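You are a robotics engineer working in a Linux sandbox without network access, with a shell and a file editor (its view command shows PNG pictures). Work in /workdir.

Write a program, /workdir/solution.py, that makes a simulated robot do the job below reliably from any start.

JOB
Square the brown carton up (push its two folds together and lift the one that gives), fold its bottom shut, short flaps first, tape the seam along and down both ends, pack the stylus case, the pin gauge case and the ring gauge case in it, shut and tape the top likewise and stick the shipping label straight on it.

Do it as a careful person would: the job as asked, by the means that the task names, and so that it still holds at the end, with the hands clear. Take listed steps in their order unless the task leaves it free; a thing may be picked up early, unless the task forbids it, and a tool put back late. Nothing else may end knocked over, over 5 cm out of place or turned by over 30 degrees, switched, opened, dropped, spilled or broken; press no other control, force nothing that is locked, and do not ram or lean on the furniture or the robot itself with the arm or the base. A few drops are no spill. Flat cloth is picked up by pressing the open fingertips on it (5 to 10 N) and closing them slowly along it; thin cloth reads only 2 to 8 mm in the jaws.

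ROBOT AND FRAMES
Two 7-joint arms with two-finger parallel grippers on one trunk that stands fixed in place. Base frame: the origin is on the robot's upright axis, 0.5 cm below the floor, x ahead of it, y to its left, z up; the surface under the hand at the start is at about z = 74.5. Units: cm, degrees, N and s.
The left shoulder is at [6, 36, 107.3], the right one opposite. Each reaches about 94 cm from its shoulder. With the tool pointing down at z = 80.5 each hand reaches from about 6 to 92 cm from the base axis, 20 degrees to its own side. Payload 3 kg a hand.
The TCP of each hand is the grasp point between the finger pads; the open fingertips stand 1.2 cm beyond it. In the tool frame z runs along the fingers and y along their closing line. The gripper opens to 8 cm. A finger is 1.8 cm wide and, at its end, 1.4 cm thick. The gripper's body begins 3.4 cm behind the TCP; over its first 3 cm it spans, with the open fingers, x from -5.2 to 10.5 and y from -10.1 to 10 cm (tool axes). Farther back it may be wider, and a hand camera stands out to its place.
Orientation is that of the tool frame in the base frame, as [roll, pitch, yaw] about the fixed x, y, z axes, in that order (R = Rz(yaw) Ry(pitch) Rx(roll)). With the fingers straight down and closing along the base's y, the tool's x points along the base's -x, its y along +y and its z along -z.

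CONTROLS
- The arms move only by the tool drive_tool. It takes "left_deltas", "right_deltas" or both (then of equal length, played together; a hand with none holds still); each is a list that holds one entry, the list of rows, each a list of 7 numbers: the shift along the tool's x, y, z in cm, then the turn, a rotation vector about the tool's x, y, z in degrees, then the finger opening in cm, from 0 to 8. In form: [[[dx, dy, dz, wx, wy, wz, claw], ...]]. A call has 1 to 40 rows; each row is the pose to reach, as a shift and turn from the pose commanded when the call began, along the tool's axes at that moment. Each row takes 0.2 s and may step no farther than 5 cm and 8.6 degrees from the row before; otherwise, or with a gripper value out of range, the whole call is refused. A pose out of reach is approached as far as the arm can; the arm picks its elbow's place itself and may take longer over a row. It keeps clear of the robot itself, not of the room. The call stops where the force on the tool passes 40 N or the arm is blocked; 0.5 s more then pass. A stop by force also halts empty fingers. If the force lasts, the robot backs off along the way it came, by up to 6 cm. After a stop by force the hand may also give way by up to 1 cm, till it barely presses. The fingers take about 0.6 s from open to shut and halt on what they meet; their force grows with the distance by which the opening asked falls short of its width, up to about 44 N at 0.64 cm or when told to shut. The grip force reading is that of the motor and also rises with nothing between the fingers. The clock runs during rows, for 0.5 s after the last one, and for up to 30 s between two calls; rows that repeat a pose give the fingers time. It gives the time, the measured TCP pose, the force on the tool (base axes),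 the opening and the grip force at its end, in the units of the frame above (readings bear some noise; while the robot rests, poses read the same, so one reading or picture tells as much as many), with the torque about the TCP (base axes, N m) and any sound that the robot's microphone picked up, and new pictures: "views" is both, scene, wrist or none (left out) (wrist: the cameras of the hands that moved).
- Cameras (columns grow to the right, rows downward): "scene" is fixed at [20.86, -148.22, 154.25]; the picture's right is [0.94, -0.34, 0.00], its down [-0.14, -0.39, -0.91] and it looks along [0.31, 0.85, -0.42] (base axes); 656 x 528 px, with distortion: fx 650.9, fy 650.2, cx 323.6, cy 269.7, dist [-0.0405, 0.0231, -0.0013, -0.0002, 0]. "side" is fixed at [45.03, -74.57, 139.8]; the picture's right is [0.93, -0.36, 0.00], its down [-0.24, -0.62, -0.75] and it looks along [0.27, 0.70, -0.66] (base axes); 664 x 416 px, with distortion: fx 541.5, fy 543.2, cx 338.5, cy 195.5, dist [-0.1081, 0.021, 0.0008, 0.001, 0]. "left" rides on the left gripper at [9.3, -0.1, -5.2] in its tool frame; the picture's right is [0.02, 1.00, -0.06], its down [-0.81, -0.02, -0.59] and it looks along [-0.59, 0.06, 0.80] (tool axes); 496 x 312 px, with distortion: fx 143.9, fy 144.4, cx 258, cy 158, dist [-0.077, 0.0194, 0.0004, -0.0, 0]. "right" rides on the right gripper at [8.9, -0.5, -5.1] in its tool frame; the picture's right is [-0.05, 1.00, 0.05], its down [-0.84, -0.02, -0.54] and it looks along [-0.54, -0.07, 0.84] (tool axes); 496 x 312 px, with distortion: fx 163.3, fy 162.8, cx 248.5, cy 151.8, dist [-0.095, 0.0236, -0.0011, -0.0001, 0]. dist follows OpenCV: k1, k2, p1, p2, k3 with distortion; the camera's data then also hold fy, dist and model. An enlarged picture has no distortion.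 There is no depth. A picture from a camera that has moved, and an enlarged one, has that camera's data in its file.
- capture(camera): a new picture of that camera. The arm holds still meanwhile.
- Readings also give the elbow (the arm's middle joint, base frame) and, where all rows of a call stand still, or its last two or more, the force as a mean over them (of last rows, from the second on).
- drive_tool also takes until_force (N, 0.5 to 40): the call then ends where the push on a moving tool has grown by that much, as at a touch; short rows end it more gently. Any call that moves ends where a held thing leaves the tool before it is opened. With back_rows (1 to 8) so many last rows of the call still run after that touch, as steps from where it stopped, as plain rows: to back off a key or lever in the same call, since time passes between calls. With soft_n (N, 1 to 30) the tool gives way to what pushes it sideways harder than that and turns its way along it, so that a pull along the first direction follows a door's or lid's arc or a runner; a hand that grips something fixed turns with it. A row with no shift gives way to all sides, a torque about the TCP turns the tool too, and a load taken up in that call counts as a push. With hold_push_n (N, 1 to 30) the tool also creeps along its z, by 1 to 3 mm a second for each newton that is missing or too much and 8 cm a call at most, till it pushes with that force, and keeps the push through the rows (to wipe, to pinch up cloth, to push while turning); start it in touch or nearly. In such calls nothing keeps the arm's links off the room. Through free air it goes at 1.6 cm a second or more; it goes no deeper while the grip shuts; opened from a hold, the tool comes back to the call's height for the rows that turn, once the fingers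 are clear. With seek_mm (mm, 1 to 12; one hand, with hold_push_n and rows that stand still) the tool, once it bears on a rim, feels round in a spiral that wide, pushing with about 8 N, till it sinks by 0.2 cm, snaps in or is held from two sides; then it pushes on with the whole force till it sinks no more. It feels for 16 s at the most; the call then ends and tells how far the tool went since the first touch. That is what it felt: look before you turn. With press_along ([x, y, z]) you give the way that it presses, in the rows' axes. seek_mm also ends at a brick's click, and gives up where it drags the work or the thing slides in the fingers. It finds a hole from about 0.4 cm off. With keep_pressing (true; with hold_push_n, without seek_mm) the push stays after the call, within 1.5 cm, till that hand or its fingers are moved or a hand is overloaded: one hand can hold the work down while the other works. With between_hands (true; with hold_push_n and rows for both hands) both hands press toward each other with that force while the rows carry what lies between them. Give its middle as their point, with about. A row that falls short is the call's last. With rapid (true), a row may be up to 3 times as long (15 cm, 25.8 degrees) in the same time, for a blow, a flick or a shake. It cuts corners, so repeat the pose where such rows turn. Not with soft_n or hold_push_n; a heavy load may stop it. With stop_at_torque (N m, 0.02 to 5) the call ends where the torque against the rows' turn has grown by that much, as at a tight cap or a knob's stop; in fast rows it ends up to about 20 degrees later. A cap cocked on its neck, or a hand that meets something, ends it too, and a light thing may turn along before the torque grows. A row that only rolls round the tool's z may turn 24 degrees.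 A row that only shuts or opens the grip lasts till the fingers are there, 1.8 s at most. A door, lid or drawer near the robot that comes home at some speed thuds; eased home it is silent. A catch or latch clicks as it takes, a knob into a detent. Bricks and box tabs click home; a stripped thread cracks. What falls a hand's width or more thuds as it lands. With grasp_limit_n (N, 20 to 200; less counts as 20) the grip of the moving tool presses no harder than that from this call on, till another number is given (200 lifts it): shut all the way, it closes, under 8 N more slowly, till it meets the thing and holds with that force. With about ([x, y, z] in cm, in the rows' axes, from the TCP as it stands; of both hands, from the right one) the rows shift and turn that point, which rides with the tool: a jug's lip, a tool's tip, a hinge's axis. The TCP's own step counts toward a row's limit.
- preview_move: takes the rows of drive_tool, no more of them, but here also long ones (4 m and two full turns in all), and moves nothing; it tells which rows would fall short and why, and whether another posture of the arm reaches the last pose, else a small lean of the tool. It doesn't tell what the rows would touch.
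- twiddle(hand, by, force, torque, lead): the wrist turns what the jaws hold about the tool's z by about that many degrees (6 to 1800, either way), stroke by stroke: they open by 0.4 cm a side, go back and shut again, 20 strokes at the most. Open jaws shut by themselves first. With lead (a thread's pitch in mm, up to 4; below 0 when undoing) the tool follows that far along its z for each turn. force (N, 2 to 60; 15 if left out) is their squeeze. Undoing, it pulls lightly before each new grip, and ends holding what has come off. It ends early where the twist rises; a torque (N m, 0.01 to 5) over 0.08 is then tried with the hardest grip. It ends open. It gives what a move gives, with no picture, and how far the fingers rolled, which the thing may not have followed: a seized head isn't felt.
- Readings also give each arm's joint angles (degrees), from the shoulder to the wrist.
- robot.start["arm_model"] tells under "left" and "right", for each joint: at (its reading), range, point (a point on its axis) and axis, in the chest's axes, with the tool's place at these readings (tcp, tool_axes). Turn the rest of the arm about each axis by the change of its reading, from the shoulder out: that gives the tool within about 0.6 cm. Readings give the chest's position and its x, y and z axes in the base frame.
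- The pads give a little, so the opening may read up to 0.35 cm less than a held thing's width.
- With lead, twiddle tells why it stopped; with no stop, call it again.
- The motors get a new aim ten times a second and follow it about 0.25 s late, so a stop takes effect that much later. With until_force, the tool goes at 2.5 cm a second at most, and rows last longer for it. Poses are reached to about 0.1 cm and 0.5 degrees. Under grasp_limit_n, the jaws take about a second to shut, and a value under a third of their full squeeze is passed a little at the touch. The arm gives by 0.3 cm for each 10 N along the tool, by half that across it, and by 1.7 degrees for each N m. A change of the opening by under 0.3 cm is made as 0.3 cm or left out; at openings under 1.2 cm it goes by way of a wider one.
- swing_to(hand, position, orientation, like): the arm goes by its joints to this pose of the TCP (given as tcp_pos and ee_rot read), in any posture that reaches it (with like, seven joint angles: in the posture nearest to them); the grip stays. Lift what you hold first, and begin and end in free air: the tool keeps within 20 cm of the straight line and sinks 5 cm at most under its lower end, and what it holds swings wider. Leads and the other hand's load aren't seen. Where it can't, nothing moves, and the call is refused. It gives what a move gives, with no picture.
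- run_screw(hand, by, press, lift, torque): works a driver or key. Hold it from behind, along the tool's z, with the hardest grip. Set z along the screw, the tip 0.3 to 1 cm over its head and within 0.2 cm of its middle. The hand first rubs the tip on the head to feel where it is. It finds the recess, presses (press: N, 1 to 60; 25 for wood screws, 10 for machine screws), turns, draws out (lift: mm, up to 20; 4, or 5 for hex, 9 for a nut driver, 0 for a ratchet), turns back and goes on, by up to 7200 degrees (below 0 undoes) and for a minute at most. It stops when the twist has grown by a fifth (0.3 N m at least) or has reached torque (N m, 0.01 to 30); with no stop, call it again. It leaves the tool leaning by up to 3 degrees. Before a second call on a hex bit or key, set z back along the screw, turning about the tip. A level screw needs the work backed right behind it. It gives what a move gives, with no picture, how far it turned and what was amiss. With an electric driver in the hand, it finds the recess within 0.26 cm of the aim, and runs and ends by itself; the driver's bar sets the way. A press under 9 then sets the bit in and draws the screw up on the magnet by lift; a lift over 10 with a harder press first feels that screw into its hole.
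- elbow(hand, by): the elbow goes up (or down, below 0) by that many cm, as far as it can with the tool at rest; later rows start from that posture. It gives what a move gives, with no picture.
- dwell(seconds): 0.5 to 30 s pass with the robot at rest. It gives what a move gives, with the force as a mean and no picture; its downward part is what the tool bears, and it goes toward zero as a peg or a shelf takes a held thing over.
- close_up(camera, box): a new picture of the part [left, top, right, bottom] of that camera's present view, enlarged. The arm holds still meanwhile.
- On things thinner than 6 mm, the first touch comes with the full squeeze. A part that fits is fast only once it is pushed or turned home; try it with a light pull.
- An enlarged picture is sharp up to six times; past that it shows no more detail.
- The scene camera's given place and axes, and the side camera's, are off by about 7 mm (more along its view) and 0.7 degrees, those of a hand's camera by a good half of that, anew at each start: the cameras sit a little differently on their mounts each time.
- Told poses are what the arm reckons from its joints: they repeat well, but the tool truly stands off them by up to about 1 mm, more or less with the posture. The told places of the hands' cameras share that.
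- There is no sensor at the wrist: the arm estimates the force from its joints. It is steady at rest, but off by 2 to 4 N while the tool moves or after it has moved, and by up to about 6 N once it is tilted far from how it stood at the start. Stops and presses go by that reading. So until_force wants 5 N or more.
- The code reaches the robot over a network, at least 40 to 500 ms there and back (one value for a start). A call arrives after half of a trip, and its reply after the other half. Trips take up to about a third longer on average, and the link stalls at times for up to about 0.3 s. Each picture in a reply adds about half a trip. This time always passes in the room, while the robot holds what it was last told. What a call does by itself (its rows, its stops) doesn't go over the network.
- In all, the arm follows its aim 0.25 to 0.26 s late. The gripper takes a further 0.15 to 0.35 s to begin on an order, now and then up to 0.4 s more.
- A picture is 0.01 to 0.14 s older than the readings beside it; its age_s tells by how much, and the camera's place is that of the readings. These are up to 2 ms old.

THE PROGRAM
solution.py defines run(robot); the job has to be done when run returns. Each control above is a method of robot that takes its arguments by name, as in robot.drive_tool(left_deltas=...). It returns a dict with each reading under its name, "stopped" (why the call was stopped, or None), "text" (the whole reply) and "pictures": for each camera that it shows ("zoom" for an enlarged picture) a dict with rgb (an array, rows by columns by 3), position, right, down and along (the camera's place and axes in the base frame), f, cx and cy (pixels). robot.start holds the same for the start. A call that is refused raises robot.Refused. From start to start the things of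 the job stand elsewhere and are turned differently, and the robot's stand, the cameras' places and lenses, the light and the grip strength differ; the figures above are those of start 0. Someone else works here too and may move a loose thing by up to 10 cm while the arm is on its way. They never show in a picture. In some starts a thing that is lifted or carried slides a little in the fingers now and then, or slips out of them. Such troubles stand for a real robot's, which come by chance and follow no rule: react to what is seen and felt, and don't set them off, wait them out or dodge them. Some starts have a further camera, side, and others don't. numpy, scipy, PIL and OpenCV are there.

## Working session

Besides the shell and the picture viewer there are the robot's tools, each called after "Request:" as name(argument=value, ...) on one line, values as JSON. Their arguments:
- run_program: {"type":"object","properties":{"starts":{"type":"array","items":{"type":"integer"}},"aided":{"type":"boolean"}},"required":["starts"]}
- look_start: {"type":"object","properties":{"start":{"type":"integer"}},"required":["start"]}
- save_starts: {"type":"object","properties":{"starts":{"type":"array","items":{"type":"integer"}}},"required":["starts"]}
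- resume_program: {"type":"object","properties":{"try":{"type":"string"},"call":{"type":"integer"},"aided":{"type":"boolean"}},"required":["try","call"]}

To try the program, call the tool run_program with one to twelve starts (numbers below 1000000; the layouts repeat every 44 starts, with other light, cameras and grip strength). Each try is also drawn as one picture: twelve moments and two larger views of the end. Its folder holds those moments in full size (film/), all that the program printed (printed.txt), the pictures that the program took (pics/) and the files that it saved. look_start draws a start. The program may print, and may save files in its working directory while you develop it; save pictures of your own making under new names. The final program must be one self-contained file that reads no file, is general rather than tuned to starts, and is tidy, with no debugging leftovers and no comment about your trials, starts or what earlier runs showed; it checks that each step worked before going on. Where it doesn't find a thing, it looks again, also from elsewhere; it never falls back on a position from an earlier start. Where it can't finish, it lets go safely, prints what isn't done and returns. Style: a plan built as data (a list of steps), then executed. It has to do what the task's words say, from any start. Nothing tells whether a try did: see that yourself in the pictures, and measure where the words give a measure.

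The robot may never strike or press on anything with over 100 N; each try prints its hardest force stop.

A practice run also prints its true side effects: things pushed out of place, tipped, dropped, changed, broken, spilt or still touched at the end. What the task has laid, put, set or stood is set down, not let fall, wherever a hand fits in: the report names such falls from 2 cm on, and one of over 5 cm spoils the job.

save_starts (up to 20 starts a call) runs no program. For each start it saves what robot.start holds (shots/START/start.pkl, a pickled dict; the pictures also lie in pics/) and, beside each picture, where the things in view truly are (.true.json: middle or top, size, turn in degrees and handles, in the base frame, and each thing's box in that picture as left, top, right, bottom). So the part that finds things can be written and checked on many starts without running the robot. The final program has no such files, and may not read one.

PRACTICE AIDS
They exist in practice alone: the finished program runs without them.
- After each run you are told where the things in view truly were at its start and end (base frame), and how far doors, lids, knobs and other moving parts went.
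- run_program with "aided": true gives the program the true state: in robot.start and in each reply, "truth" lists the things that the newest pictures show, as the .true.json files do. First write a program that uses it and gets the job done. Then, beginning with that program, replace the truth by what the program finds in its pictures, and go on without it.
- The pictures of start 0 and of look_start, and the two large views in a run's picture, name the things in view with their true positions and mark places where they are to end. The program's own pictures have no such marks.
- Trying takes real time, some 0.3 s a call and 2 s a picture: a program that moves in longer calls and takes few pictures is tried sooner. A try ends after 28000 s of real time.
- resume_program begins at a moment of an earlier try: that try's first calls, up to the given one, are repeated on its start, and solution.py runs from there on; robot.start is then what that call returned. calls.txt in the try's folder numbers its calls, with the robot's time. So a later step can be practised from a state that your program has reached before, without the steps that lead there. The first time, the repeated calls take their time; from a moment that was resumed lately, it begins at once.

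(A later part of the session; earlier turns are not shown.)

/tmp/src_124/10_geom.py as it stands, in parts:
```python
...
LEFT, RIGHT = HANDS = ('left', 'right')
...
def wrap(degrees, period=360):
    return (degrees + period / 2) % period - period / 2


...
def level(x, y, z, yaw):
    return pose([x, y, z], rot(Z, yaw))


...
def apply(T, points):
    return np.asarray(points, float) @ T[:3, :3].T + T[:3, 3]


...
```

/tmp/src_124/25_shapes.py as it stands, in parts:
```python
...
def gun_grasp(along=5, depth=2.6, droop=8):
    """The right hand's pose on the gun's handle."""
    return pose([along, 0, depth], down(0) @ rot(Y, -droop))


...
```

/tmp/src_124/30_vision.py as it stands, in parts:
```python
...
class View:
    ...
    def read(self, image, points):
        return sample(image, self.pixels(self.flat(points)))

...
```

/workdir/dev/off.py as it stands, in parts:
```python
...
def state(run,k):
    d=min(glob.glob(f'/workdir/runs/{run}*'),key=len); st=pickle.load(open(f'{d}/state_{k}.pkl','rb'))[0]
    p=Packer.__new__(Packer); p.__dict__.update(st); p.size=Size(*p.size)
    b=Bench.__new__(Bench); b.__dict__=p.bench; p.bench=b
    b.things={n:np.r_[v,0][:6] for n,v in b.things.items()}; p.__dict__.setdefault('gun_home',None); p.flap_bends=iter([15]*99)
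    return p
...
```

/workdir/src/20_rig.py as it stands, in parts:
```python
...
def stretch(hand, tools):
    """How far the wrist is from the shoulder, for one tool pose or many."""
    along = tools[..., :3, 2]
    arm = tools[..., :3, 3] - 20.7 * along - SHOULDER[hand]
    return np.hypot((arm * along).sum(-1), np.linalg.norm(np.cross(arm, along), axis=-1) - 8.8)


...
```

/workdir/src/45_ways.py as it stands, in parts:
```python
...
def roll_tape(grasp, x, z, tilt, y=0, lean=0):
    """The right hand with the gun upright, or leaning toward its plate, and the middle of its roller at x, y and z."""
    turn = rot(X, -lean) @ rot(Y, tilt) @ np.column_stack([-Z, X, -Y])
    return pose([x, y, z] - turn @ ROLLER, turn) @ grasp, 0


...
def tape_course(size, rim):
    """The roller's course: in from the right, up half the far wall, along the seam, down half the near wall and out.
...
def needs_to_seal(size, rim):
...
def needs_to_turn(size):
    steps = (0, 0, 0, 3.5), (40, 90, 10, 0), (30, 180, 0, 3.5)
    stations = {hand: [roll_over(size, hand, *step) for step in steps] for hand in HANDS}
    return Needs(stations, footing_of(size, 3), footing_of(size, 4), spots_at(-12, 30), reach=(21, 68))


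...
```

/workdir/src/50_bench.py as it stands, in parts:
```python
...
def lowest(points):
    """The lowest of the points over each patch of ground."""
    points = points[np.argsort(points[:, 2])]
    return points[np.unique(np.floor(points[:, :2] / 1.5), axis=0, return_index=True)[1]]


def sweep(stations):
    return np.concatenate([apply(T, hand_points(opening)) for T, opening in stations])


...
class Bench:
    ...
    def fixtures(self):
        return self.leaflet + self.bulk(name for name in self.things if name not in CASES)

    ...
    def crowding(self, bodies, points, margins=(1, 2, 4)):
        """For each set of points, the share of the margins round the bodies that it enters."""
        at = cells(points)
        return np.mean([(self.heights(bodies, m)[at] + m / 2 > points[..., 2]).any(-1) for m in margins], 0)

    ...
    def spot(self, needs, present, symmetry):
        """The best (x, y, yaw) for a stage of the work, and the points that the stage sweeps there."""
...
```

```bash
cd /workdir && cat src/70_steps.py
```

```text
# ---------------------------------------------------------------- the steps

CREASING = 5  # seconds for which a crease is held, so that it sets
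WORK = block(range(30, 79), range(-40, 17), (0,))  # where both arms can work on the carton


class Packer(Worker):
    """The steps of the plan. Each starts from what it sees and raises Failed unless it has worked."""

    def measure_carton(self):
        """Find the flat carton, feel the bench's height through it and true up both cameras on it."""
        rig = self.rig
        views = self.overview()
        for view in views[:2]:
            view.balance(block(range(40, 85), range(-70, 20), (BENCH_TOP,)))
        self.carton = read_slots(views, find_flat_carton(views[:2]))
        middle = self.carton[[0, 1, 3]]
        self.reach(RIGHT, pose(middle + 5 * Z, down(wrap(self.carton[2], 180))), 8)
        if not rig.shift(RIGHT, -6 * Z, 1.5, until_force=7):
            raise Failed('the carton was not felt')
        rig.shift(RIGHT, -.3 * Z)
        self.carton[3] = rig.tool(RIGHT)[2, 3] - FINGERTIP - .8 - .035 * self.carton[6]
        rig.shift(RIGHT, 4 * Z)
        close = []
        for hand, (turn, distance) in product((RIGHT, LEFT), ((-1, 27), (0, 21), (1, 39))):
            yaw = bearing(middle - SHOULDER[hand]) + 36 * turn
            self.reach(hand, within(hand, eyeing(middle + 8 * turn * heading(yaw + 90), yaw, 30, distance), 64), 8)
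            close.append(rig.look(hand, middle + .8 * (np.concatenate(self.bodies()) - middle)))
        for pictures in (views + close, close):
            support, self.carton = calibrate(pictures, self.carton)
            self.carton = read_slots(close, self.carton)
        self.report('carton', support, self.carton, flat_carton, close)
        if support < .8 or np.linalg.norm(self.carton[:2] - middle[:2]) > 4:
            raise Failed('the pictures of the carton disagree')
        length, breadth, width = self.carton[4:]
        self.size = Size(length - width, width, breadth - width - .15)

    def survey_bench(self):
        """Find the tools, the cases, the leaflet and the bench's edge."""
        views, z, things = self.overview(), self.carton[3], {}
        views = [view.without(self.bodies()) for view in views]
        edge = find_edge(views[:2], self.carton)
        for name, kind in KINDS.items():
            score, things[name] = self.identify(name, find_anywhere(kind, views, self.carton))
            if score < .85:
                raise Failed(f'the {name} is not to be seen')
            views = [view.without((kind.shape if name == FEEDER else kind.bulk)(things[name])) for view in views]
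        self.bench = Bench(z, edge, find_leaflet(views[2:], z), find_clutter(views, z), things)

    def clear_bench(self):
        """Park the cases beside the work, the easiest first, while no standing carton is in the arms' way."""
        for _ in CASES:
            costs = {name: self.grasps(name)[0][0] for name in CASES}
            cases = [name for name in CASES if costs[name] > 4 or name in self.bench.in_the_way(WORK + self.bench.z * Z)]
            if cases:
                self.set_aside(min(cases, key=costs.get), WORK + self.bench.z * Z)

    def square_up(self):
        """Push the two folds together, lift the one that gives and bend the carton past square."""
        rig, size = self.rig, self.size
        self.watch()
        if self.state != 'flat':
            return
        self.settle(needs_to_open(size))
        frame = self.frame()
        e = frame[:3, 0]

        def both(stations, speed, **options):
            return rig.move(placed(frame, dict(zip(HANDS, map(list, zip(*stations))))), speed, **options)

        def squeezing(by, lift):
            return stop_fold(size, by + .2), lift_fold(size, 2, (.2 - by) * X + lift * Z)
        self.travel(placed(frame, {hand: moved(station, 3 * Z) for hand, station in zip(HANDS, squeezing(-1.2, 0))}))
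        both([squeezing(-1.2, .05)], 5)
        lift = .1 + rig.aim[RIGHT][2, 3] - rig.tool(RIGHT)[2, 3]
        by, push = 0, 0
        while push < 5:
            by += .15
            if by > 1.3:
                raise Failed('the folds are not felt')
            both([squeezing(by, lift)], 2)
            push = (rig.force(RIGHT) - rig.force(LEFT)) @ e / 2
        both([squeezing(by + .05, 2)], 2)
        both([squeezing(by + .7, 2)], .7)
        arc = [(stop_fold(size, np.interp(corner, (12, 40, 64), (by + .9, by + .2, .1)), corner),
                lift_fold(size, corner, -np.interp(corner, (12, 30, 76), (by + .3, .3, .1)) * (X * cos(corner) + Z * sin(corner))))
               for corner in range(12, 77, 4)]
        if both(arc[:9], 5, until_force=14):
            raise Failed('the fold does not give')
        both(arc[9:], 3)
        press = .6
        for _ in range(2):
            rig.move({RIGHT: placed(frame, lift_fold(size, 77, -press * Z))}, 2)
            press += np.clip((16 - rig.force(RIGHT)[2]) * .035, -.4, .4)
        if rig.force(RIGHT)[2] < 7:
            raise Failed('the carton has not risen')
        both([(stop_fold(size, (77 - corner) / 8, 76), lift_fold(size, corner, -press * Z)) for corner in range(78, 91, 4)], 3)
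        rig.move({LEFT: placed(frame, [moved(stop_fold(size, -5, 76), 2 * Z), moved(stop_fold(size, -13), 16 * Z)])})
        corners = [*range(90, 131, 5), 131, 131, *range(130, 54, -5)]
        depths = [press - .25 * ramp(c, 110, 120) for c in corners[:11]] + [np.interp(c, (75, 95), (.1, press - .25)) for c in corners[11:]]
        bending = [placed(frame, lift_fold(size, corner, -depth * Z)) for corner, depth in zip(corners, depths)]
        rig.move({RIGHT: bending[:11]}, 7)
        rig.move({RIGHT: bending[11:]}, 7)
        rig.shift(RIGHT, 2 * e + 3 * Z)
        self.state, self.rim = 'lying', size.flap + size.height
        self.carton = np.r_[apply(frame, (cos(57) - 1) * size.width / 2 * X)[:2], self.carton[2:4], 57, 0, 0]
        self.watch((20, 0, 0))

    def stand_up(self):
        """Stand the carton on its top flaps, by one of its bottom flaps.

        The wrist is near its limit at that flap, so each new attempt takes it from another angle."""
        rig, size, frame, corner, bend = self.rig, self.size, self.frame(), self.carton[4], next(self.flap_bends)
        if self.state == 'standing':
            return self.watch()
        pinch = frame @ raise_tube(size, corner, 90, 0, bend)
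        self.travel({RIGHT: (pinch @ pose(-4 * Z), 3.5)})
        rig.move({RIGHT: pinch}, 6)
        if not .15 < rig.grip(RIGHT, 0) < .9:
            raise Failed('the flap is not between the fingers')
        rig.move({RIGHT: [frame @ raise_tube(size, np.interp(tilt, (0, 90), (66, corner)), tilt, 3.5, bend)
                          for tilt in range(90, -1, -10)]}, 8, 25)
        rig.move({RIGHT: frame @ raise_tube(size, 66, 0, -.3)}, 1.5, until_force=5)
        rig.grip(RIGHT, 3.5)
        rig.shift(RIGHT, 5 * Z)
        self.state, self.carton[4] = 'standing', 66
        self.watch((20, 0, 0))

    def fold_shorts(self):
        """Crease both short flaps at once, which also pulls the carton square."""
        rig, size, rim = self.rig, self.size, self.rim
        self.settle(needs_for_shorts(size, rim), (10, 0, 0))
        frame = self.frame(90)

        def both(*steps):
            return placed(frame, {hand: [push_short(size, rim, hand, *step) for step in steps] for hand in HANDS})
        self.travel({hand: way[0] for hand, way in both((0, 4.5)).items()})
        rig.move(both((0, 1.2), (0, 0)), 2.5)
        idle = rig.force(LEFT) + rig.force(RIGHT)
        rig.move(both(*((bend, 0) for bend in range(8, 117, 9))), 2.5)
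        rig.wait(CREASING)
        resistance = (rig.force(LEFT) + rig.force(RIGHT) - idle)[2]
        rig.move(both(*((bend, 0) for bend in (100, 85, 70, 55))), 2.5)
        rig.move({hand: shifted(rig.aim[hand], SIDE[hand] * 4 * frame[:3, 0] + 3 * Z) for hand in HANDS}, 8)
        self.carton[4:6] = 88, 62 if rim > size.height + 1 else 55
        self.watch((5, 0, 0))
        if resistance < 6 or self.carton[4] < 82:
            raise Failed('the short flaps are not folded')

    def fold_longs(self):
        """Crease both long flaps. Each would jam on the short ones if the other hand didn't keep those down at first."""
        rig, size, rim = self.rig, self.size, self.rim
        self.settle(needs_to_seal(size, rim), (5, 0, 0))
        frame, upright = self.frame(15), min(self.carton[6], 0)

        def riding(hand, bends, off=None):
            return placed(frame, [ride_long(size, rim, hand, bend, off) for bend in bends])
        holding = placed(frame, hold_shorts(size, rim, self.carton[5]))
        self.travel({LEFT: moved(holding[0], 2 * Z), RIGHT: riding(RIGHT, [upright], 1.5)[0]})
        rig.move({RIGHT: riding(RIGHT, [upright], -.55)}, 3)
        rig.move({LEFT: holding}, 2.5)
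        for hand, leaving in ((RIGHT, moved(holding[-1], 11 * Z)), (LEFT, riding(RIGHT, [35], 2))):
            if hand == LEFT:
                self.travel({LEFT: riding(LEFT, [upright], 1.5)[0]})
            rig.move({hand: riding(hand, np.linspace(upright, np.interp(size.width, (12.5, 14), (35, 38)), 5))}, 3)
            if np.linalg.norm(rig.force(hand)) > 19:
                raise Failed('a short flap blocks the long one')
            rig.move({OTHER[hand]: leaving}, 10)
            self.travel({OTHER[hand]: self.lookout(OTHER[hand])})
            rig.move({hand: riding(hand, range(40, 91, 10))}, 3, 20)
            rig.wait(CREASING)
            rig.move({hand: riding(hand, (80, 70, 60, 50), 0)}, 6)
        rig.move({LEFT: riding(LEFT, [35], 2)}, 10)
        self.carton[4:] = 88, 85, 33
        self.watch((3, 0, 20))
        if self.carton[6] < 18:
            raise Failed('the long flaps have not stayed down')

    def raise_gun(self):
        """Hold the tape gun upright behind the carton and see how it sits in the fingers."""
        rig = self.rig
        self.take(GUN)
        way = placed(self.frame(15), [roll_tape(gun_grasp(), *station) for station in tape_course(self.size, self.rim)['in']])
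        self.travel({RIGHT: way[0]})
        rig.move({RIGHT: way[1]}, 12, 25)
        tool = rig.tool(RIGHT)

        def shape(values):
            return [apply(tool @ inverse(gun_grasp(*values)), part) for part in GUN_PARTS]
        points = np.concatenate(shape(()))
        self.travel({LEFT: (within(LEFT, eyeing(points.mean(0), self.carton[2] - 52, 60, 31), 66), 8)})
        rig.look(LEFT)
        views = [rig.look(LEFT, points).without(self.bodies())]
        support, values = strongest(fit(shape, (along, 2.6, droop), (2, .6, 8), 'black', views, (2, 1.4, 1, .6, .4))
                                    for along, droop in product((5, 3), (2, 8, 13, 18)))
        self.report('grasp', support, values, shape, views)
        if support < .4:
            raise Failed('the tape gun is not seen in the fingers')
        self.held[RIGHT] = self.held[RIGHT]._replace(grasp=gun_grasp(*values))
        return gun_grasp(*values)

    def tape_seam(self):
        """Hold the long flaps shut and run the tape up the far end, along the seam and down the near end."""
        rig, size, rim = self.rig, self.size, self.rim
        grasp = self.raise_gun()
        frame = self.frame(15)
        seam = frame[:3, 0]
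        course, shutting = tape_course(size, rim), placed(frame, hold_longs(size, rim, min(self.carton[6], 60)))

        def roll(part, pressed=0, speed=2.5, spin=25):
            rig.move({RIGHT: [moved(placed(frame, roll_tape(grasp, *station)), pressed) for station in course[part]]}, speed, spin)

        def roll_end(part, inward):
            """Roll over an end wall, harder each time until the tape is heard to run."""
            pressed = rig.press(RIGHT, inward, 5.5, .4, 'rip')
            for more in (.5, 1, 1.4):
                rig.sounds()
                roll(part, pressed + more * inward)
                heard = rig.sounds()
                if 'rip' in heard:
                    return pressed + more * inward, heard
            raise Failed('the tape does not stick')
        self.travel({LEFT: moved(shutting[0], 2 * Z)})
        rig.move({LEFT: shutting}, 2.5)
        rig.call('elbow', hand=LEFT, by=12)
        rig.press(LEFT, -Z, 5)
        roll('start', speed=8)
        roll_end('up', -seam)
        roll('onto')
        pressed = rig.press(RIGHT, -Z, 9)
        if 'snap' in rig.sounds():
            raise Failed('the tape has parted at the far end')
        rig.move({LEFT: placed(frame, [moved(hold_longs(size, rim)[-1], by) for by in ([-1, .5, .7], [-4, 16, 2])]
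                               + [moved(steady(size, rim), by) for by in ([0, 8, 6], Z, 0)])}, 10)
        rig.press(LEFT, -Z, 18, .25)
        roll('along', pressed, 4)
        roll('round')
        unrolling = rig.sounds()
        pressed, heard = roll_end('down', seam)
        roll('cut', pressed, spin=12)
        roll('out', speed=7)
        self.carton[4:] = 90, 90, 88
        rig.move({LEFT: placed(frame, moved(steady(size, rim), [0, 2, 5]))}, 6)
        if unrolling.count('rip') < 3 or 'snap' in unrolling or 'snap' not in heard + rig.sounds():
            raise Failed('the tape has not run from end to end')

    def return_gun(self):
        """Lay the tape gun where it lay."""
        self.set_down(self.take(GUN), self.gun_home)
        self.watch((0, 0, 15))

    def turn_over(self):
        """Take the carton between both hands and roll it onto its taped bottom."""
        rig, size = self.rig, self.size
        if self.rim < size.height + 1:
            return self.watch()
        self.settle(needs_to_turn(size))
        frame, diagonal = self.frame(15), bearing(np.add(size, .8))
        turn = 90 - diagonal - self.carton[2]

        def both(*steps):
            return placed(frame, {hand: [roll_over(size, hand, *step) for step in steps] for hand in HANDS})
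        self.travel({hand: way[0] for hand, way in both((0, 0, 0, 3.5)).items()})
        idle = rig.squeeze()
        for off in (-.3, -.45, -.6, -.75, -.9):
            rig.move(both((0, 0, 0, off)), 2)
            if rig.squeeze() - idle > 5.5:
                break
        else:
            raise Failed('the carton is not between the hands')
        rig.move(both(*((share * turn, 0, 10, off) for share in np.linspace(0, 1, 8)),
                      *((turn, roll, 10, off) for roll in range(10, 181, 10)), (turn, 180, 2, off)), 6, 25)
        rig.move(both((turn, 180, 0, off)), 2.5)
        rig.move({hand: [(rig.aim[hand], 6)] * 3 + [way[0][0]] for hand, way in both((turn, 180, 0, 3.5)).items()}, 4)
        self.rim, self.carton[2], self.carton[4:] = size.height + .2, 90 + diagonal, (90, 0, 0)
        self.watch()

    def bend_top(self, station, long, there, back):
        """Take both hands through their stations on two facing top flaps, hold them and let them go."""
        def both(steps):
            return placed(self.frame(135), {hand: [station(self.size, hand, long, *step) for step in steps] for hand in HANDS})
        self.travel({hand: way[0] for hand, way in both(there).items()})
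        self.rig.move(both(there), 6)
        self.rig.wait(CREASING)
        self.rig.move(both(back), 6)

    def spread_top(self):
        """Bend the top flaps wide open, so that a hand gets deep enough to set the cases down."""
        self.settle(needs_to_pack(self.size))
        for long in (0, 1):
            self.bend_top(spread_flap, long, [(0, 1.5), *((flare, 0) for flare in range(0, 141, 10))], [(125, 0), (110, 0), (90, .5), (70, 1)])
        self.carton[5:] = -75
        self.watch((0, 15, 15))
        if self.carton[5:].max() > -55:
            raise Failed('the top flaps have not stayed open')

    def pack(self, name):
        """Lower a case into the carton until it or the hand touches."""
        rig = self.rig
        if name not in self.bench.things:
            return self.watch((0, 10, 10))
        hand = self.take(name)
        goals = self.frame(135) @ list(berths(self.size, *self.held[hand]))
        goal = min(goals, key=lambda T: twist(hand, T) + strain(hand, shifted(T, 12 * Z)[None], 27, 55))
        self.reach(hand, shifted(goal, 9 * Z), 0)
        rig.move({hand: shifted(goal, -.4 * Z)}, 2.5, until_force=7)
        self.report('berth', rig.tool(hand)[2, 3] - goal[2, 3], (rig.tool(hand) @ inverse(self.held[hand].grasp))[2] - [0, 0, 0, self.bench.z + FLOOR], None, [])
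        if rig.tool(hand)[2, 3] > goal[2, 3] + 3.5:
            raise Failed(f'the {name} does not go in')
        rig.grip(hand, rig.opening(hand) + .9)
        del self.held[hand]
        rig.shift(hand, 7 * Z, 6)
        self.watch((0, 10, 10))

    def lies_inside(self, name):
        """Tell whether a case is seen to lie in the open carton."""
        floor = self.carton[[0, 1, 3]] + FLOOR * Z
        self.reach(RIGHT, within(RIGHT, eyeing(floor, bearing(floor - SHOULDER[RIGHT]), 6, 32), 66), 8)
        matches = find_fallen(KINDS[name], upright_at(*floor[:2], 0, floor[2]), [self.rig.look(RIGHT)], 8)
        return self.identify(name, matches, [RIGHT])[0] > .75

    def gather_top(self):
        """Bend the top flaps upright again, the long ones first, since upright short ones would block them."""
        for long in (1, 0):
            self.bend_top(gather_flap, long, [(78, 2), *((flare, 0) for flare in np.linspace(78, -17, 12))], [(5, 1.5)])
            self.carton[5 + long] = -1
        self.watch((0, 15, 15))
        if abs(self.carton[5:]).max() > 20:
            raise Failed('the top flaps do not stand upright')

    def find_label(self, values, radius):
        """See the label lie near a place."""
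        middle = values[[0, 1, 3]]
        self.reach(LEFT, within(LEFT, eyeing(middle, bearing(middle - SHOULDER[LEFT]), 34, 25), 66), 8)
        score, values = find_near(LABEL, values, [self.rig.look(LEFT)], radius)
        views = [self.rig.look(LEFT, np.concatenate(LABEL.shape(values)))]
        support, values = fit(LABEL.shape, upright_at(*values[:4]), [1, 1, 10], 'white', views, (.8, .5, .3))
        self.report('shipping label', score, values, LABEL.shape, views)
        self.report('shipping label', support, values, LABEL.shape, [])
        if score + support < .9:
            raise Failed('the label is not to be seen')
        values[2] = wrap(values[2], 180)
        return values

    def fetch_label(self):
        """Pinch the end of the label that stands out from the feeder and draw it off."""
        rig, feeder = self.rig, self.bench.things[FEEDER]
        label, carton = self.find_label(upright_at(*feeder[:3], feeder[3] + FEEDER_TOP), 12), self.carton.copy()
        self.settle(needs_to_label(self.size, frame_of(label)))
        if (self.carton != carton).any():
            label = self.find_label(label, 12)
        way = list(frame_of(label) @ peel_label((-4, 1), (-3.5, -1.3), (-.4, -1.3), (0, 0), (-.6, 1.5), (-2.5, 6), (-2.5, 11)))
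        self.reach(LEFT, way[0], 2.5)
        rig.move({LEFT: way[1:4]}, 3)
        rig.grip(LEFT, 0)
        rig.move({LEFT: way[4:]}, 3)
        views = [rig.look(LEFT)]
        self.report('left on feeder', *find_near(LABEL, label, views, 2), LABEL.shape, views)
        if find_near(LABEL, label, views, 2)[0] > .55:
            raise Failed('the label has stayed on the feeder')

    def stick_label(self):
        """Lay the label on the carton. It clings to the fingers, so the right hand holds it down while they let go."""
        rig, frame = self.rig, self.frame(0) @ label_place(self.size)
        laying = placed(frame, lay_label())
        self.reach(LEFT, *laying[0])
        rig.move({LEFT: laying}, 3)
        pinning = placed(frame, [moved(pin_label(), by) for by in ([2, -12, 3], 1.5 * Z, 0)])
        self.travel({RIGHT: pinning[0]})
        rig.move({RIGHT: pinning}, 6)
        rig.press(RIGHT, -Z, 10)
        rig.grip(LEFT, 1.5)
        rig.move({LEFT: [rig.aim[LEFT] @ pose(-Z), shifted(rig.aim[LEFT], Z - 6 * frame[:3, 0])]}, 1.5)
        rig.move({RIGHT: pinning[1::-1]}, 8)

    def smooth_label(self):
        """Press the label on from end to end, and see that it lies straight."""
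        frame = self.frame(0) @ label_place(self.size)
        dabs = [frame @ pose([along, 0, FINGERTIP + up], down(0)) for along in (4, 0, -4) for up in (1, *[-.4] * 6, 1)]
        hand = min(HANDS, key=lambda hand: stretch(hand, dabs[0]))
        self.reach(hand, dabs[0], 2.5)
        self.rig.move({hand: dabs}, 3)
        meant = upright_at(*frame[:2, 3], self.carton[2], frame[2, 3])
        if (abs(self.find_label(meant, 5) - meant)[:3] > [2.5, 2.5, 6]).any():
            raise Failed('the label does not lie straight')

    def lose(self, hand):
        """Note whereabouts the load of a hand has been left."""
        name, grasp, values = self.held.pop(hand)
        frame = self.rig.tool(hand) @ inverse(grasp)
        self.bench.things[name] = np.r_[frame[:2, 3], bearing(np.cross(frame[:3, 1], Z)), values[3:]]
        self.lost.append(name)

    def put_back(self, hand):
        """Put a load back where it lay, or else straight down."""
        rig, (name, _, values) = self.rig, self.held[hand]
        try:
            self.set_down(hand, self.gun_home if name == GUN else values)
        except (OutOfReach, Refusal):
            if hand in self.held:
                rig.shift(hand, (self.bench.z + 2 - rig.aim[hand][2, 3]) * Z, 2.5, until_force=8)
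                rig.grip(hand, 8)
                self.lose(hand)

    def recover(self):
        """After a mishap: note where a load has slipped out, back away, put down what is still held and look."""
        rig = self.rig
        rig.wait(1)
        for hand in [hand for hand in self.held if rig.opening(hand) < 1]:
            self.lose(hand)
        with suppress(Failed):
            rig.move({hand: (rig.aim[hand], 0 if hand in self.held else max(rig.claw[hand], 3)) for hand in HANDS}, grasp_limit_n=200)
        with suppress(OutOfReach):
            rig.move({hand: shifted(rig.aim[hand] @ pose(-3 * Z * (hand not in self.held)), 2 * Z) for hand in HANDS}, 5)
        for hand in list(self.held):
            self.put_back(hand)
        if self.bench:
            self.watch(10 * (self.carton[4:] != 0) * [1, 0, 1] * (self.state != 'flat'), ['standing'] * (self.state == 'lying'))
        while self.lost:
            name = self.lost.pop()
            over = self.carton[5] < -30 and np.linalg.norm(self.bench.things[name][:2] - self.carton[:2]) < self.size.length
            if not self.seek(name) and over and self.lies_inside(name):
                del self.bench.things[name]
```

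```bash
cd /workdir && cat src/90_plan.py; cat build.py; cat lg.sh sm.sh gl.sh sq.sh see.sh; cat /tmp/s.py
```

```text
# ---------------------------------------------------------------- the plan

Step = namedtuple('Step', 'what action arguments needed', defaults=[(), True])
PLAN = [
    Step('measure the flat carton', Packer.measure_carton),
    Step('survey the bench', Packer.survey_bench),
    Step('clear room for the work', Packer.clear_bench, needed=False),
    Step('square the carton up', Packer.square_up),
    Step('stand it bottom up', Packer.stand_up),
    Step('fold the short bottom flaps', Packer.fold_shorts),
    Step('fold the long bottom flaps', Packer.fold_longs),
    Step('tape the bottom', Packer.tape_seam),
    Step('put the tape gun back', Packer.return_gun),
    Step('turn the carton over', Packer.turn_over),
    Step('spread the top flaps', Packer.spread_top),
    Step('pack the stylus case', Packer.pack, (STYLI,)),
    Step('pack the pin gauge case', Packer.pack, (PINS,)),
    Step('pack the ring gauge case', Packer.pack, (RING,)),
    Step('raise the top flaps', Packer.gather_top),
    Step('fold the short top flaps', Packer.fold_shorts),
    Step('fold the long top flaps', Packer.fold_longs),
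    Step('tape the top', Packer.tape_seam),
    Step('put the tape gun back', Packer.return_gun, needed=False),
    Step('peel the label off the feeder', Packer.fetch_label),
    Step('stick the label on', Packer.stick_label),
    Step('press the label down', Packer.smooth_label),
    Step('take the hands clear', Packer.rest),
]
ATTEMPTS = 6
MISHAPS = Failed, ValueError, LookupError, ArithmeticError, cv2.error


def attempt(what, action, *arguments):
    """Do something, and tell whether it worked."""
    try:
        action(*arguments)
    except MISHAPS as failure:
        print(f'Could not {what}: {failure}.')
        return False
    return True


def carry_out(packer, step):
    """Try a step until it works, stepping back after each failure, and tell whether it did."""
    for _ in range(ATTEMPTS):
        if attempt(step.what, step.action, packer, *step.arguments):
            return True
        if not any(attempt('step back', packer.recover) for _ in range(3)):
            break
    return False


def run(robot):
    packer = Packer(robot)
    for done, step in enumerate(PLAN):
        if not carry_out(packer, step) and step.needed:
            print('Not done: ' + '; '.join(left.what for left in PLAN[done:]) + '.')
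            return
#!/usr/bin/env python3
"""build.py final | [from=RUN:STEP] [last=N] [go] [keep]"""
import sys, glob, base64, pickle, py_compile
src = ''.join(open(f).read() for f in sorted(glob.glob('/workdir/src/*.py')))
opt = dict((a.split('=') + [1])[:2] for a in sys.argv[1:])
if 'final' in opt:
    src = src.replace("    def report(self, *_):\n        pass\n\n", "")
    src = ''.join(l for l in src.splitlines(True) if 'self.report(' not in l and '# dev' not in l)
else:
    state, first = '', 0
    if 'from' in opt:
        r, first = opt['from'].split(':'); d = min(glob.glob(f'/workdir/runs/{r}*'), key=len); raw = open(f'{d}/state_{first}.pkl', 'rb').read()
        state = base64.b64encode(raw).decode(); print('resume', d, 'call', pickle.loads(raw)[-1])
    src += f"\nSTATE={state!r}\nFIRST={first};LAST={opt.get('last', 99)};STOP={'go' not in opt};KEEP={'keep' in opt}\n" + open('/workdir/dev/dbg.py').read() + open('/workdir/dev/dbg2.py').read()
open('/workdir/solution.py', 'w').write(src); py_compile.compile('/workdir/solution.py', doraise=True)
#!/bin/bash
# lg.sh [run-prefix] [tail n] : log of a run + montage of its last fits/peeks in /tmp/m.png
D=$(ls -d /workdir/runs/${1}* | sort -V | tail -1); echo $D; tail -${2:-200} $D/log.txt | cut -c1-260; cat $D/printed.txt
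#!/bin/bash
# sm.sh RUN [n] : per start the last step and the n lines before each failure
for D in $(ls -d /workdir/runs/$1* | sort -V); do echo "### $(basename $D): $(grep '^==' $D/log.txt | tail -1)"; grep -B${2:-3} '^!!' $D/log.txt | cut -c1-${3:-230}; done
#!/bin/bash
# gun log: ./gl.sh RUNDIR FROMCALL N
awk -v c="#$2" '$1==c{f=1} f' runs/$1*/log.txt | grep -v '^   tape gun [-0-9]' | grep -v 'g=3.0.*g=3.0' | grep -v 'l:\[ *3[78]\.*[0-9]* *20\.*[0-9]* *11[89]' | sed -E 's/ l:\[[^]]*\] e=[0-9.]* F=\[[^]]*\] g=0.0//; s/e=0\.[0-9]* //g; s/F=\[ *-?[0-5]\.? +-?[0-5]\.? +-?[0-5]\.?\] //g' | ./sq.sh 150 | head -$3
#!/bin/bash
# squeeze log lines
sed -E 's/ el=\[[^]]*\]//g; s/ t=[0-9.]*//; s/ [lr]w=[0-9]*//g; s/ +/ /g; s/\(the readings.*//; s/; the commanded.*//' | cut -c1-${1:-200}
#!/bin/bash
# see.sh cols scale [glob]
D=$(/workdir/last.sh); echo $D; cat $D/log.txt; F=$(ls $D/pics/${3:-*}.png 2>/dev/null | grep -v '/000_')
python3 -c "from PIL import Image; Image.new('RGB',(8,8)).save('/tmp/m.png')"
[ -n "$F" ] && /workdir/mont.py $1 $2 $F; tail -1 $D/calls.txt
exec(open('/workdir/dev/off.py').read())
import os,warnings; warnings.simplefilter('ignore')
for d in sorted(glob.glob('/workdir/runs/12[04]_*')):
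    p=state(d.split('/')[-1],6)
    g,_=p.bench.spot(needs_to_seal(p.size,p.rim),p.carton[:3],180); g[2]=wrap(g[2],180)
    T=roll_tape(gun_grasp(droop=17),*tape_course(p.size,p.rim)['down'][0])[0]
    s=f'{g.astype(int)} {stretch(RIGHT,level(g[0],g[1],p.bench.z,g[2])@T):.1f} c{p.bench.cost:.0f}'
    g=g+[.3,-.2,1.2]; h,_=p.bench.spot(needs_to_turn(p.size),g,180)
    print(d.split('start')[1],s,'' if np.allclose(g,h) else h.astype(int),end='; ')
```

```bash
cd /workdir && cat src/20_rig.py && diff /tmp/src_124/45_ways.py src/45_ways.py; cat > /tmp/s.py <<'E'
exec(open('/workdir/dev/off.py').read())
import os,warnings; warnings.simplefilter('ignore')
for d in sorted(glob.glob('/workdir/runs/12[04]_*')):
    p=state(d.split('/')[-1],6)
    g,_=p.bench.spot(needs_to_seal(p.size,p.rim),p.carton[:3],180); g[2]=wrap(g[2],180)
    T=roll_tape(gun_grasp(droop=17),*tape_course(p.size,p.rim)['down'][0])[0]
    F=level(g[0],g[1],p.bench.z,g[2])
    s=f'{g.astype(int)} {stretch(RIGHT,F@T):.1f} c{p.bench.cost:.0f}'
    n=needs_to_turn(p.size)
    rr=[np.round(stretch(h,F@np.array([T for T,_ in n.stations[h]])),1) for h in HANDS]
    pts=apply(F,lowest(sweep(n.stations[LEFT]+n.stations[RIGHT])))
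    cr=p.bench.crowding(p.bench.fixtures(),pts)
    g=g+[.3,-.2,1.2]; h,_=p.bench.spot(needs_to_turn(p.size),g,180)
    print(d.split('start')[1],s,*rr,round(cr,2),'' if np.allclose(g,h) else h.astype(int))
E
python3 /tmp/s.py
```

```text
# ---------------------------------------------------------------- the robot

FINGERTIP, CAMERA = 1.2, np.array([9, 0, -5])
SHOULDER = {hand: np.array([6, 36 * SIDE[hand], 107.3]) for hand in HANDS}
POSTURE = [0., 0., 0., 120., 0., 60., 0.]
SINKING = 11  # cm/s at most, so that a hand never comes down hard on anything


def stretch(hand, tools):
    """How far the wrist is from the shoulder, for one tool pose or many."""
    along = tools[..., :3, 2]
    arm = tools[..., :3, 3] - 20.7 * along - SHOULDER[hand]
    return np.hypot((arm * along).sum(-1), np.linalg.norm(np.cross(arm, along), axis=-1) - 8.8)


def within(hand, T, longest):
    """A pose, drawn toward the shoulder until the arm is stretched no farther than that."""
    options = np.array([shifted(T, -by * heading(bearing(T[:3, 3] - SHOULDER[hand]))) for by in range(30)])
    return options[np.maximum(stretch(hand, options), longest).argmin()]


def rows(start, way):
    """A list of (pose, opening) as the rows that the robot takes."""
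    steps = [(inverse(start) @ T, opening) for T, opening in way]
    return [[[float(v) for v in (*D[:3, 3], *Rotation.from_matrix(D[:3, :3]).as_rotvec(degrees=True), opening)]
             for D, opening in steps]]


class Rig:
    """The two hands and their cameras, driven by poses."""

    def __init__(self, robot):
        self.robot, self.reading, self.heard = robot, robot.start, ''
        self.aim = {hand: self.tool(hand) for hand in HANDS}
        self.claw = {hand: 8. for hand in HANDS}
        self.eyes = {hand: {'mount': np.zeros(6)} for hand in HANDS}

    def tool(self, hand):
        turn = Rotation.from_euler('xyz', self.reading[hand + '_ee_rot'], degrees=True)
        return pose(self.reading[hand + '_tcp_pos'], turn.as_matrix())

    def force(self, hand):
        return np.array(self.reading[hand + '_contact_force'])

    def squeeze(self):
        """How hard the hands press toward each other."""
        return (self.force(LEFT) - self.force(RIGHT)) @ unit((self.tool(LEFT) - self.tool(RIGHT))[:3, 3]) / 2

    def opening(self, hand):
        return self.reading[hand + '_finger_gap']

    def winding(self, hand):
        """How far the shoulder, the upper arm and the forearm are turned."""
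        return np.abs(self.reading[hand + '_joint angles'])[[0, 2, 4]]

    def sounds(self):
        """What has been heard since this was last asked."""
        heard, self.heard = self.heard, ''
        return heard

    def call(self, control, **arguments):
        try:
            reply = getattr(self.robot, control)(**arguments)
        except self.robot.Refused as refusal:
            raise Refusal(f'{control} was refused: {refusal}') from None
        if 'left_tcp_pos' in reply:
            self.reading = reply
            self.heard += ' '.join(line for line in reply['text'].splitlines() if line.startswith('heard'))
        return reply

    def move(self, ways, speed=20, spin=42, **options):
        """Lead the hands in step through their stations, each a pose or (pose, opening).

        Speed is in cm/s and spin in degrees/s. Tells whether a touch that was asked for ended the move."""
        ways = {hand: way if isinstance(way, list) else [way] for hand, way in ways.items()}
        paths = {hand: [(self.aim[hand], self.claw[hand])] for hand in ways}
        for k in range(max(map(len, ways.values()))):
            legs = {}
            for hand, way in ways.items():
                start, opening = paths[hand][-1]
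                goal = way[min(k, len(way) - 1)]
                legs[hand] = (start, *goal) if isinstance(goal, tuple) else (start, goal, opening)
            seconds = max(np.divide((*apart(start, goal), start[2, 3] - goal[2, 3]), (speed, spin, SINKING)).max()
                          for start, goal, _ in legs.values())
            count = max(int(np.ceil(seconds / .2)), 1)
            for hand, (start, goal, opening) in legs.items():
                paths[hand] += [(blend(start, goal, (n + 1) / count), opening) for n in range(count)]
        return self.follow({hand: path[1:] for hand, path in paths.items()}, options, jolts=.9 + (speed < 8))

    def follow(self, paths, options, jolts):
        """Play rows call by call, going on after so many jolts: card that snaps into place can stop a slow move."""
        while all(paths.values()):
            count = min([40] + [k for hand, path in paths.items() for k, (T, _) in enumerate(path[:40])
                                if apart(self.aim[hand], T)[1] > 165])
            try:
                if self.drive({hand: path[:count] for hand, path in paths.items()}, options):
                    return True
            except Jolt as jolt:
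                jolts -= .2 if isinstance(jolt, FalseAlarm) else 1
                misses = np.max([[sum(apart(self.aim[hand], T)) for T, _ in path[:count]] for hand, path in paths.items()], 0)
                if jolts < 0 or misses.min() > 4:
                    raise
                return self.follow({hand: path[misses.argmin():] for hand, path in paths.items()}, options, jolts)
            paths = {hand: path[count - 1:] if path[count:] else [] for hand, path in paths.items()}
        return False

    def drive(self, paths, options):
        deltas = {hand + '_deltas': rows(self.aim[hand], path) for hand, path in paths.items()}
        reply = self.call('drive_tool', **deltas, **options)
        stopped, short = reply['stopped'], False
        for hand, path in paths.items():
            self.aim[hand], self.claw[hand] = path[-1]
            distance, angle = apart(self.aim[hand], self.tool(hand))
            beyond = f'{hand} hand out of reach' in reply['text']
            short |= beyond and (distance > 1.2 or angle > 6)
            if stopped or (distance > .35 or angle > 1.5) and (beyond or np.linalg.norm(self.force(hand)) < 4):
                self.aim[hand] = self.tool(hand)
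        if stopped and any(f'({hand} hand): the held thing left' in stopped and self.claw[hand] > 2 for hand in paths):
            raise FalseAlarm(stopped)
        if stopped and 'as was asked' not in stopped:
            raise (Jolt if 'passed its limit' in stopped and 'other arm' not in stopped else Failed)(stopped)
        if short and not stopped:
            raise OutOfReach('a pose is out of reach')
        return bool(stopped)

    def shift(self, hand, by, speed=20, **options):
        return self.move({hand: shifted(self.aim[hand], by)}, speed, **options)

    def press(self, hand, way, force, step=.2, sound=None):
        """Creep along a direction until the push has grown by a force or a sound is heard. Gives the shift."""
        idle, known = self.force(hand), len(self.heard)
        for count in range(1, 11):
            self.shift(hand, step * way)
            if (idle - self.force(hand)) @ way > force or sound and sound in self.heard[known:]:
                return count * step * way
        raise Failed(f'the {hand} hand feels nothing where it should')

    def wait(self, seconds):
        self.call('dwell', seconds=seconds)

    def grip(self, hand, opening, **options):
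        self.move({hand: [(self.aim[hand], opening)] * 3}, 1, **options)
        return self.opening(hand)

    def clasp(self, hand, width, **options):
        """Shut the fingers on a hard thing, meeting it in small steps so that they don't strike it."""
        self.move({hand: [(self.aim[hand], width + gap) for gap in np.arange(1.2, -.5, -.32)]}, 1, **options)
        return self.grip(hand, 0)

    def swing(self, hand, T):
        """Go to a pose by the joints, into the arm's easiest posture."""
        self.call('swing_to', hand=hand, position=T[:3, 3].tolist(), like=POSTURE,
                  orientation=Rotation.from_matrix(T[:3, :3]).as_euler('xyz', degrees=True).tolist())
        self.aim[hand] = self.tool(hand)

    def look(self, hand, at=None):
        """A picture of a hand's camera, enlarged round some points if they are given."""
        eye, tool = self.eyes[hand], self.tool(hand)
        if at is None:
            picture = self.call('capture', camera=hand)['pictures'][hand]
            eye['last'] = View(picture, self.tool(hand), self.opening(hand), eye)
            return eye['last']
        last = eye['last']
        pixels = last.pixels(last.flat(apply(last.tool @ inverse(tool), at)))
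        size = np.array(last.clear.shape[::-1])
        half = size * np.clip((np.ptp(pixels, axis=0) / size).max() * .75, 1 / 12, 1 / 2)
        middle = np.clip((pixels.min(0) + pixels.max(0)) / 2, half, size - half)
        box = np.r_[middle - half, middle + half].round().astype(int).tolist()
        return View(self.call('close_up', camera=hand, box=box)['pictures']['zoom'], tool, self.opening(hand), eye)
27c27
<     return pose(target - distance * (heading(yaw) * sin(slant) - Z * cos(slant)) - turn @ [9, 0, -5], turn)
---
>     return pose(target - distance * (heading(yaw) * sin(slant) - Z * cos(slant)) - turn @ CAMERA, turn)
130,133c130,133
<             'along': [(.9 - end, above, -11)],
<             'round': [(-end - .3, above, -25), (near + .2, rim + .6, -58), (near, rim - .8, -65)],
<             'down': [(near, rim - .8, -65), (near, low, -65)],
<             'cut': [(near, low, tilt) for tilt in (-55, -45, -32)],
---
>             'along': [(-end, above, -11)],
>             'round': [(-end - .7, above, -25), (near + .2, rim + .6, -58), (near, rim - .8, -65)],
>             'down': [(near, rim - .8, -65), (near, low, -74)],
>             'cut': [(near, low, tilt) for tilt in (-65, -55, -45, -32)],
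222,224c222,225
< # bench, the spots (x, y, yaw) to choose from, further points where no case may lie, and how little and how far an
< # arm may be stretched.
< Needs = namedtuple('Needs', 'stations swept footing spots room reach', defaults=[np.zeros((0, 3)), (27, 66)])
---
> # bench, the spots (x, y, yaw) to choose from, further points where no case may lie, those that the next stage would
> # sweep on the same spot, and how little and how far an arm may be stretched.
> NOWHERE = np.zeros((0, 3))
> Needs = namedtuple('Needs', 'stations swept footing spots room later reach', defaults=[NOWHERE, NOWHERE, (27, 66)])
249c250
< def needs_to_seal(size, rim, grasp):
---
> def needs_to_seal(size, rim):
251d251
<     taping = [roll_tape(grasp, *station) for station in course]
254,257c254,256
<     stations[RIGHT] += taping
<     for hand in HANDS if rim > size.height + 1 else ():
<         stations[hand] += [roll_over(size, hand, *step) for step in ((0, 0, 0, 3.5), (40, 90, 10, 0), (30, 180, 0, 3.5))]
<     gun = np.concatenate([apply(T @ inverse(grasp), np.concatenate(GUN_PARTS)) for T, _ in taping])
---
>     stations[RIGHT] += [roll_tape(gun_grasp(droop=droop), *station) for station, droop in product(course, (8, 17))]
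>     gun = np.concatenate([apply(roll_tape(np.eye(4), *station)[0], np.concatenate(GUN_PARTS)) for station in course])
>     turning = lowest(sweep(sum(needs_to_turn(size).stations.values(), []))) if rim > size.height + 1 else NOWHERE
261c260,266
<     return Needs(stations, np.r_[footing_of(size, 3), gun], footing_of(size, 4), spots[arms_pass], reach=(21, 68))
---
>     return Needs(stations, np.r_[footing_of(size, 3), gun], footing_of(size, 4), spots[arms_pass], turning, turning, (19.3, 68))
> 
> 
> def needs_to_turn(size):
>     steps = (0, 0, 0, 3.5), (40, 90, 10, 0), (30, 180, 0, 3.5)
>     stations = {hand: [roll_over(size, hand, *step) for step in steps] for hand in HANDS}
>     return Needs(stations, footing_of(size, 3), footing_of(size, 4), spots_at(-12, 30), reach=(21, 68))
13 [ 62 -10   6] 18.4 c3 [72.4 54.8 60.3] [31.1 50.9 41.4] 0.0 [ 60 -10  11]
14 [ 60 -10  12] 18.3 c3 [66.8 49.  53.6] [30.4 53.  44.1] 0.0 
15 [60 -4 12] 19.3 c3 [67.1 51.6 60.1] [32.  49.5 38.3] 0.0 
16 [60 -4  0] 19.7 c2 [73.1 56.6 63.9] [29.6 43.8 34.9] 0.0 [60 -4 11]
17 [58 -2  0] 20.2 c3 [70.9 54.6 62.2] [29.3 42.1 33.7] 0.0 
18 [60 -4  0] 19.4 c7 [73.3 57.  64.7] [29.4 43.1 33.7] 1.0 [ 50 -10  17]
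19 [56  2 18] 19.3 c4 [58.3 41.1 47.2] [31.4 51.  41.4] 0.33 
20 [62 -8  6] 18.0 c4 [72.7 55.2 62. ] [30.2 49.5 39.3] 0.33 [58 -8 17]
22 [ 60 -10  -6] 18.3 c4 [77.3 62.3 70.5] [29.2 40.9 32.2] 0.33 [ 56 -16  11]
24 [ 64 -16   6] 19.4 c5 [76.5 59.2 65.4] [31.9 53.6 43.3] 0.33 [ 58 -16  11]
105 [58 -2  0] 20.2 c3 [70.9 54.6 62.2] [29.4 42.1 33.7] 0.0 
106 [62 -6  0] 19.4 c7 [75.7 59.3 67. ] [30.1 45.  35.1] 1.0 [ 50 -10  17]
107 [ 60 -10  12] 18.1 c5 [67.2 49.9 55.5] [30.2 52.  42.2] 0.33 
108 [60 -8 12] 17.4 c6 [67.4 49.9 56.4] [29.8 51.2 40.5] 0.33 [58 -8 17]
124 [ 64 -10   0] 19.9 c2 [77.8 62.3 69.9] [32.3 47.5 37.2] 0.0 [ 60 -10  11]
46 [58  0  6] 19.3 c3 [67.7 51.4 59.4] [29.9 44.5 34.7] 0.0 
51 [56  2 18] 18.9 c5 [58.7 41.6 48.2] [31.2 51.  41.2] 0.33 
65 [54  2  6] 19.0 c4 [63.6 47.8 56. ] [28.8 41.1 32.3] 0.0 
81 [60 -2  6] 19.4 c2 [70.  53.4 61.1] [30.9 46.9 36.9] 0.0 [60 -4 11]
82 [56 -2  0] 19.6 c3 [68.7 52.7 60.2] [28.9 40.6 32.5] 0.0 
83 [58  0  0] 21.8 c4 [71.4 56.4 65.5] [30.8 41.3 33.3] 0.0 [56 -2  5]
88 [ 66 -14  -6] 19.2 c7 [85.2 70.2 79.5] [30.9 45.3 34.9] 1.0 [ 60 -18  17]
```

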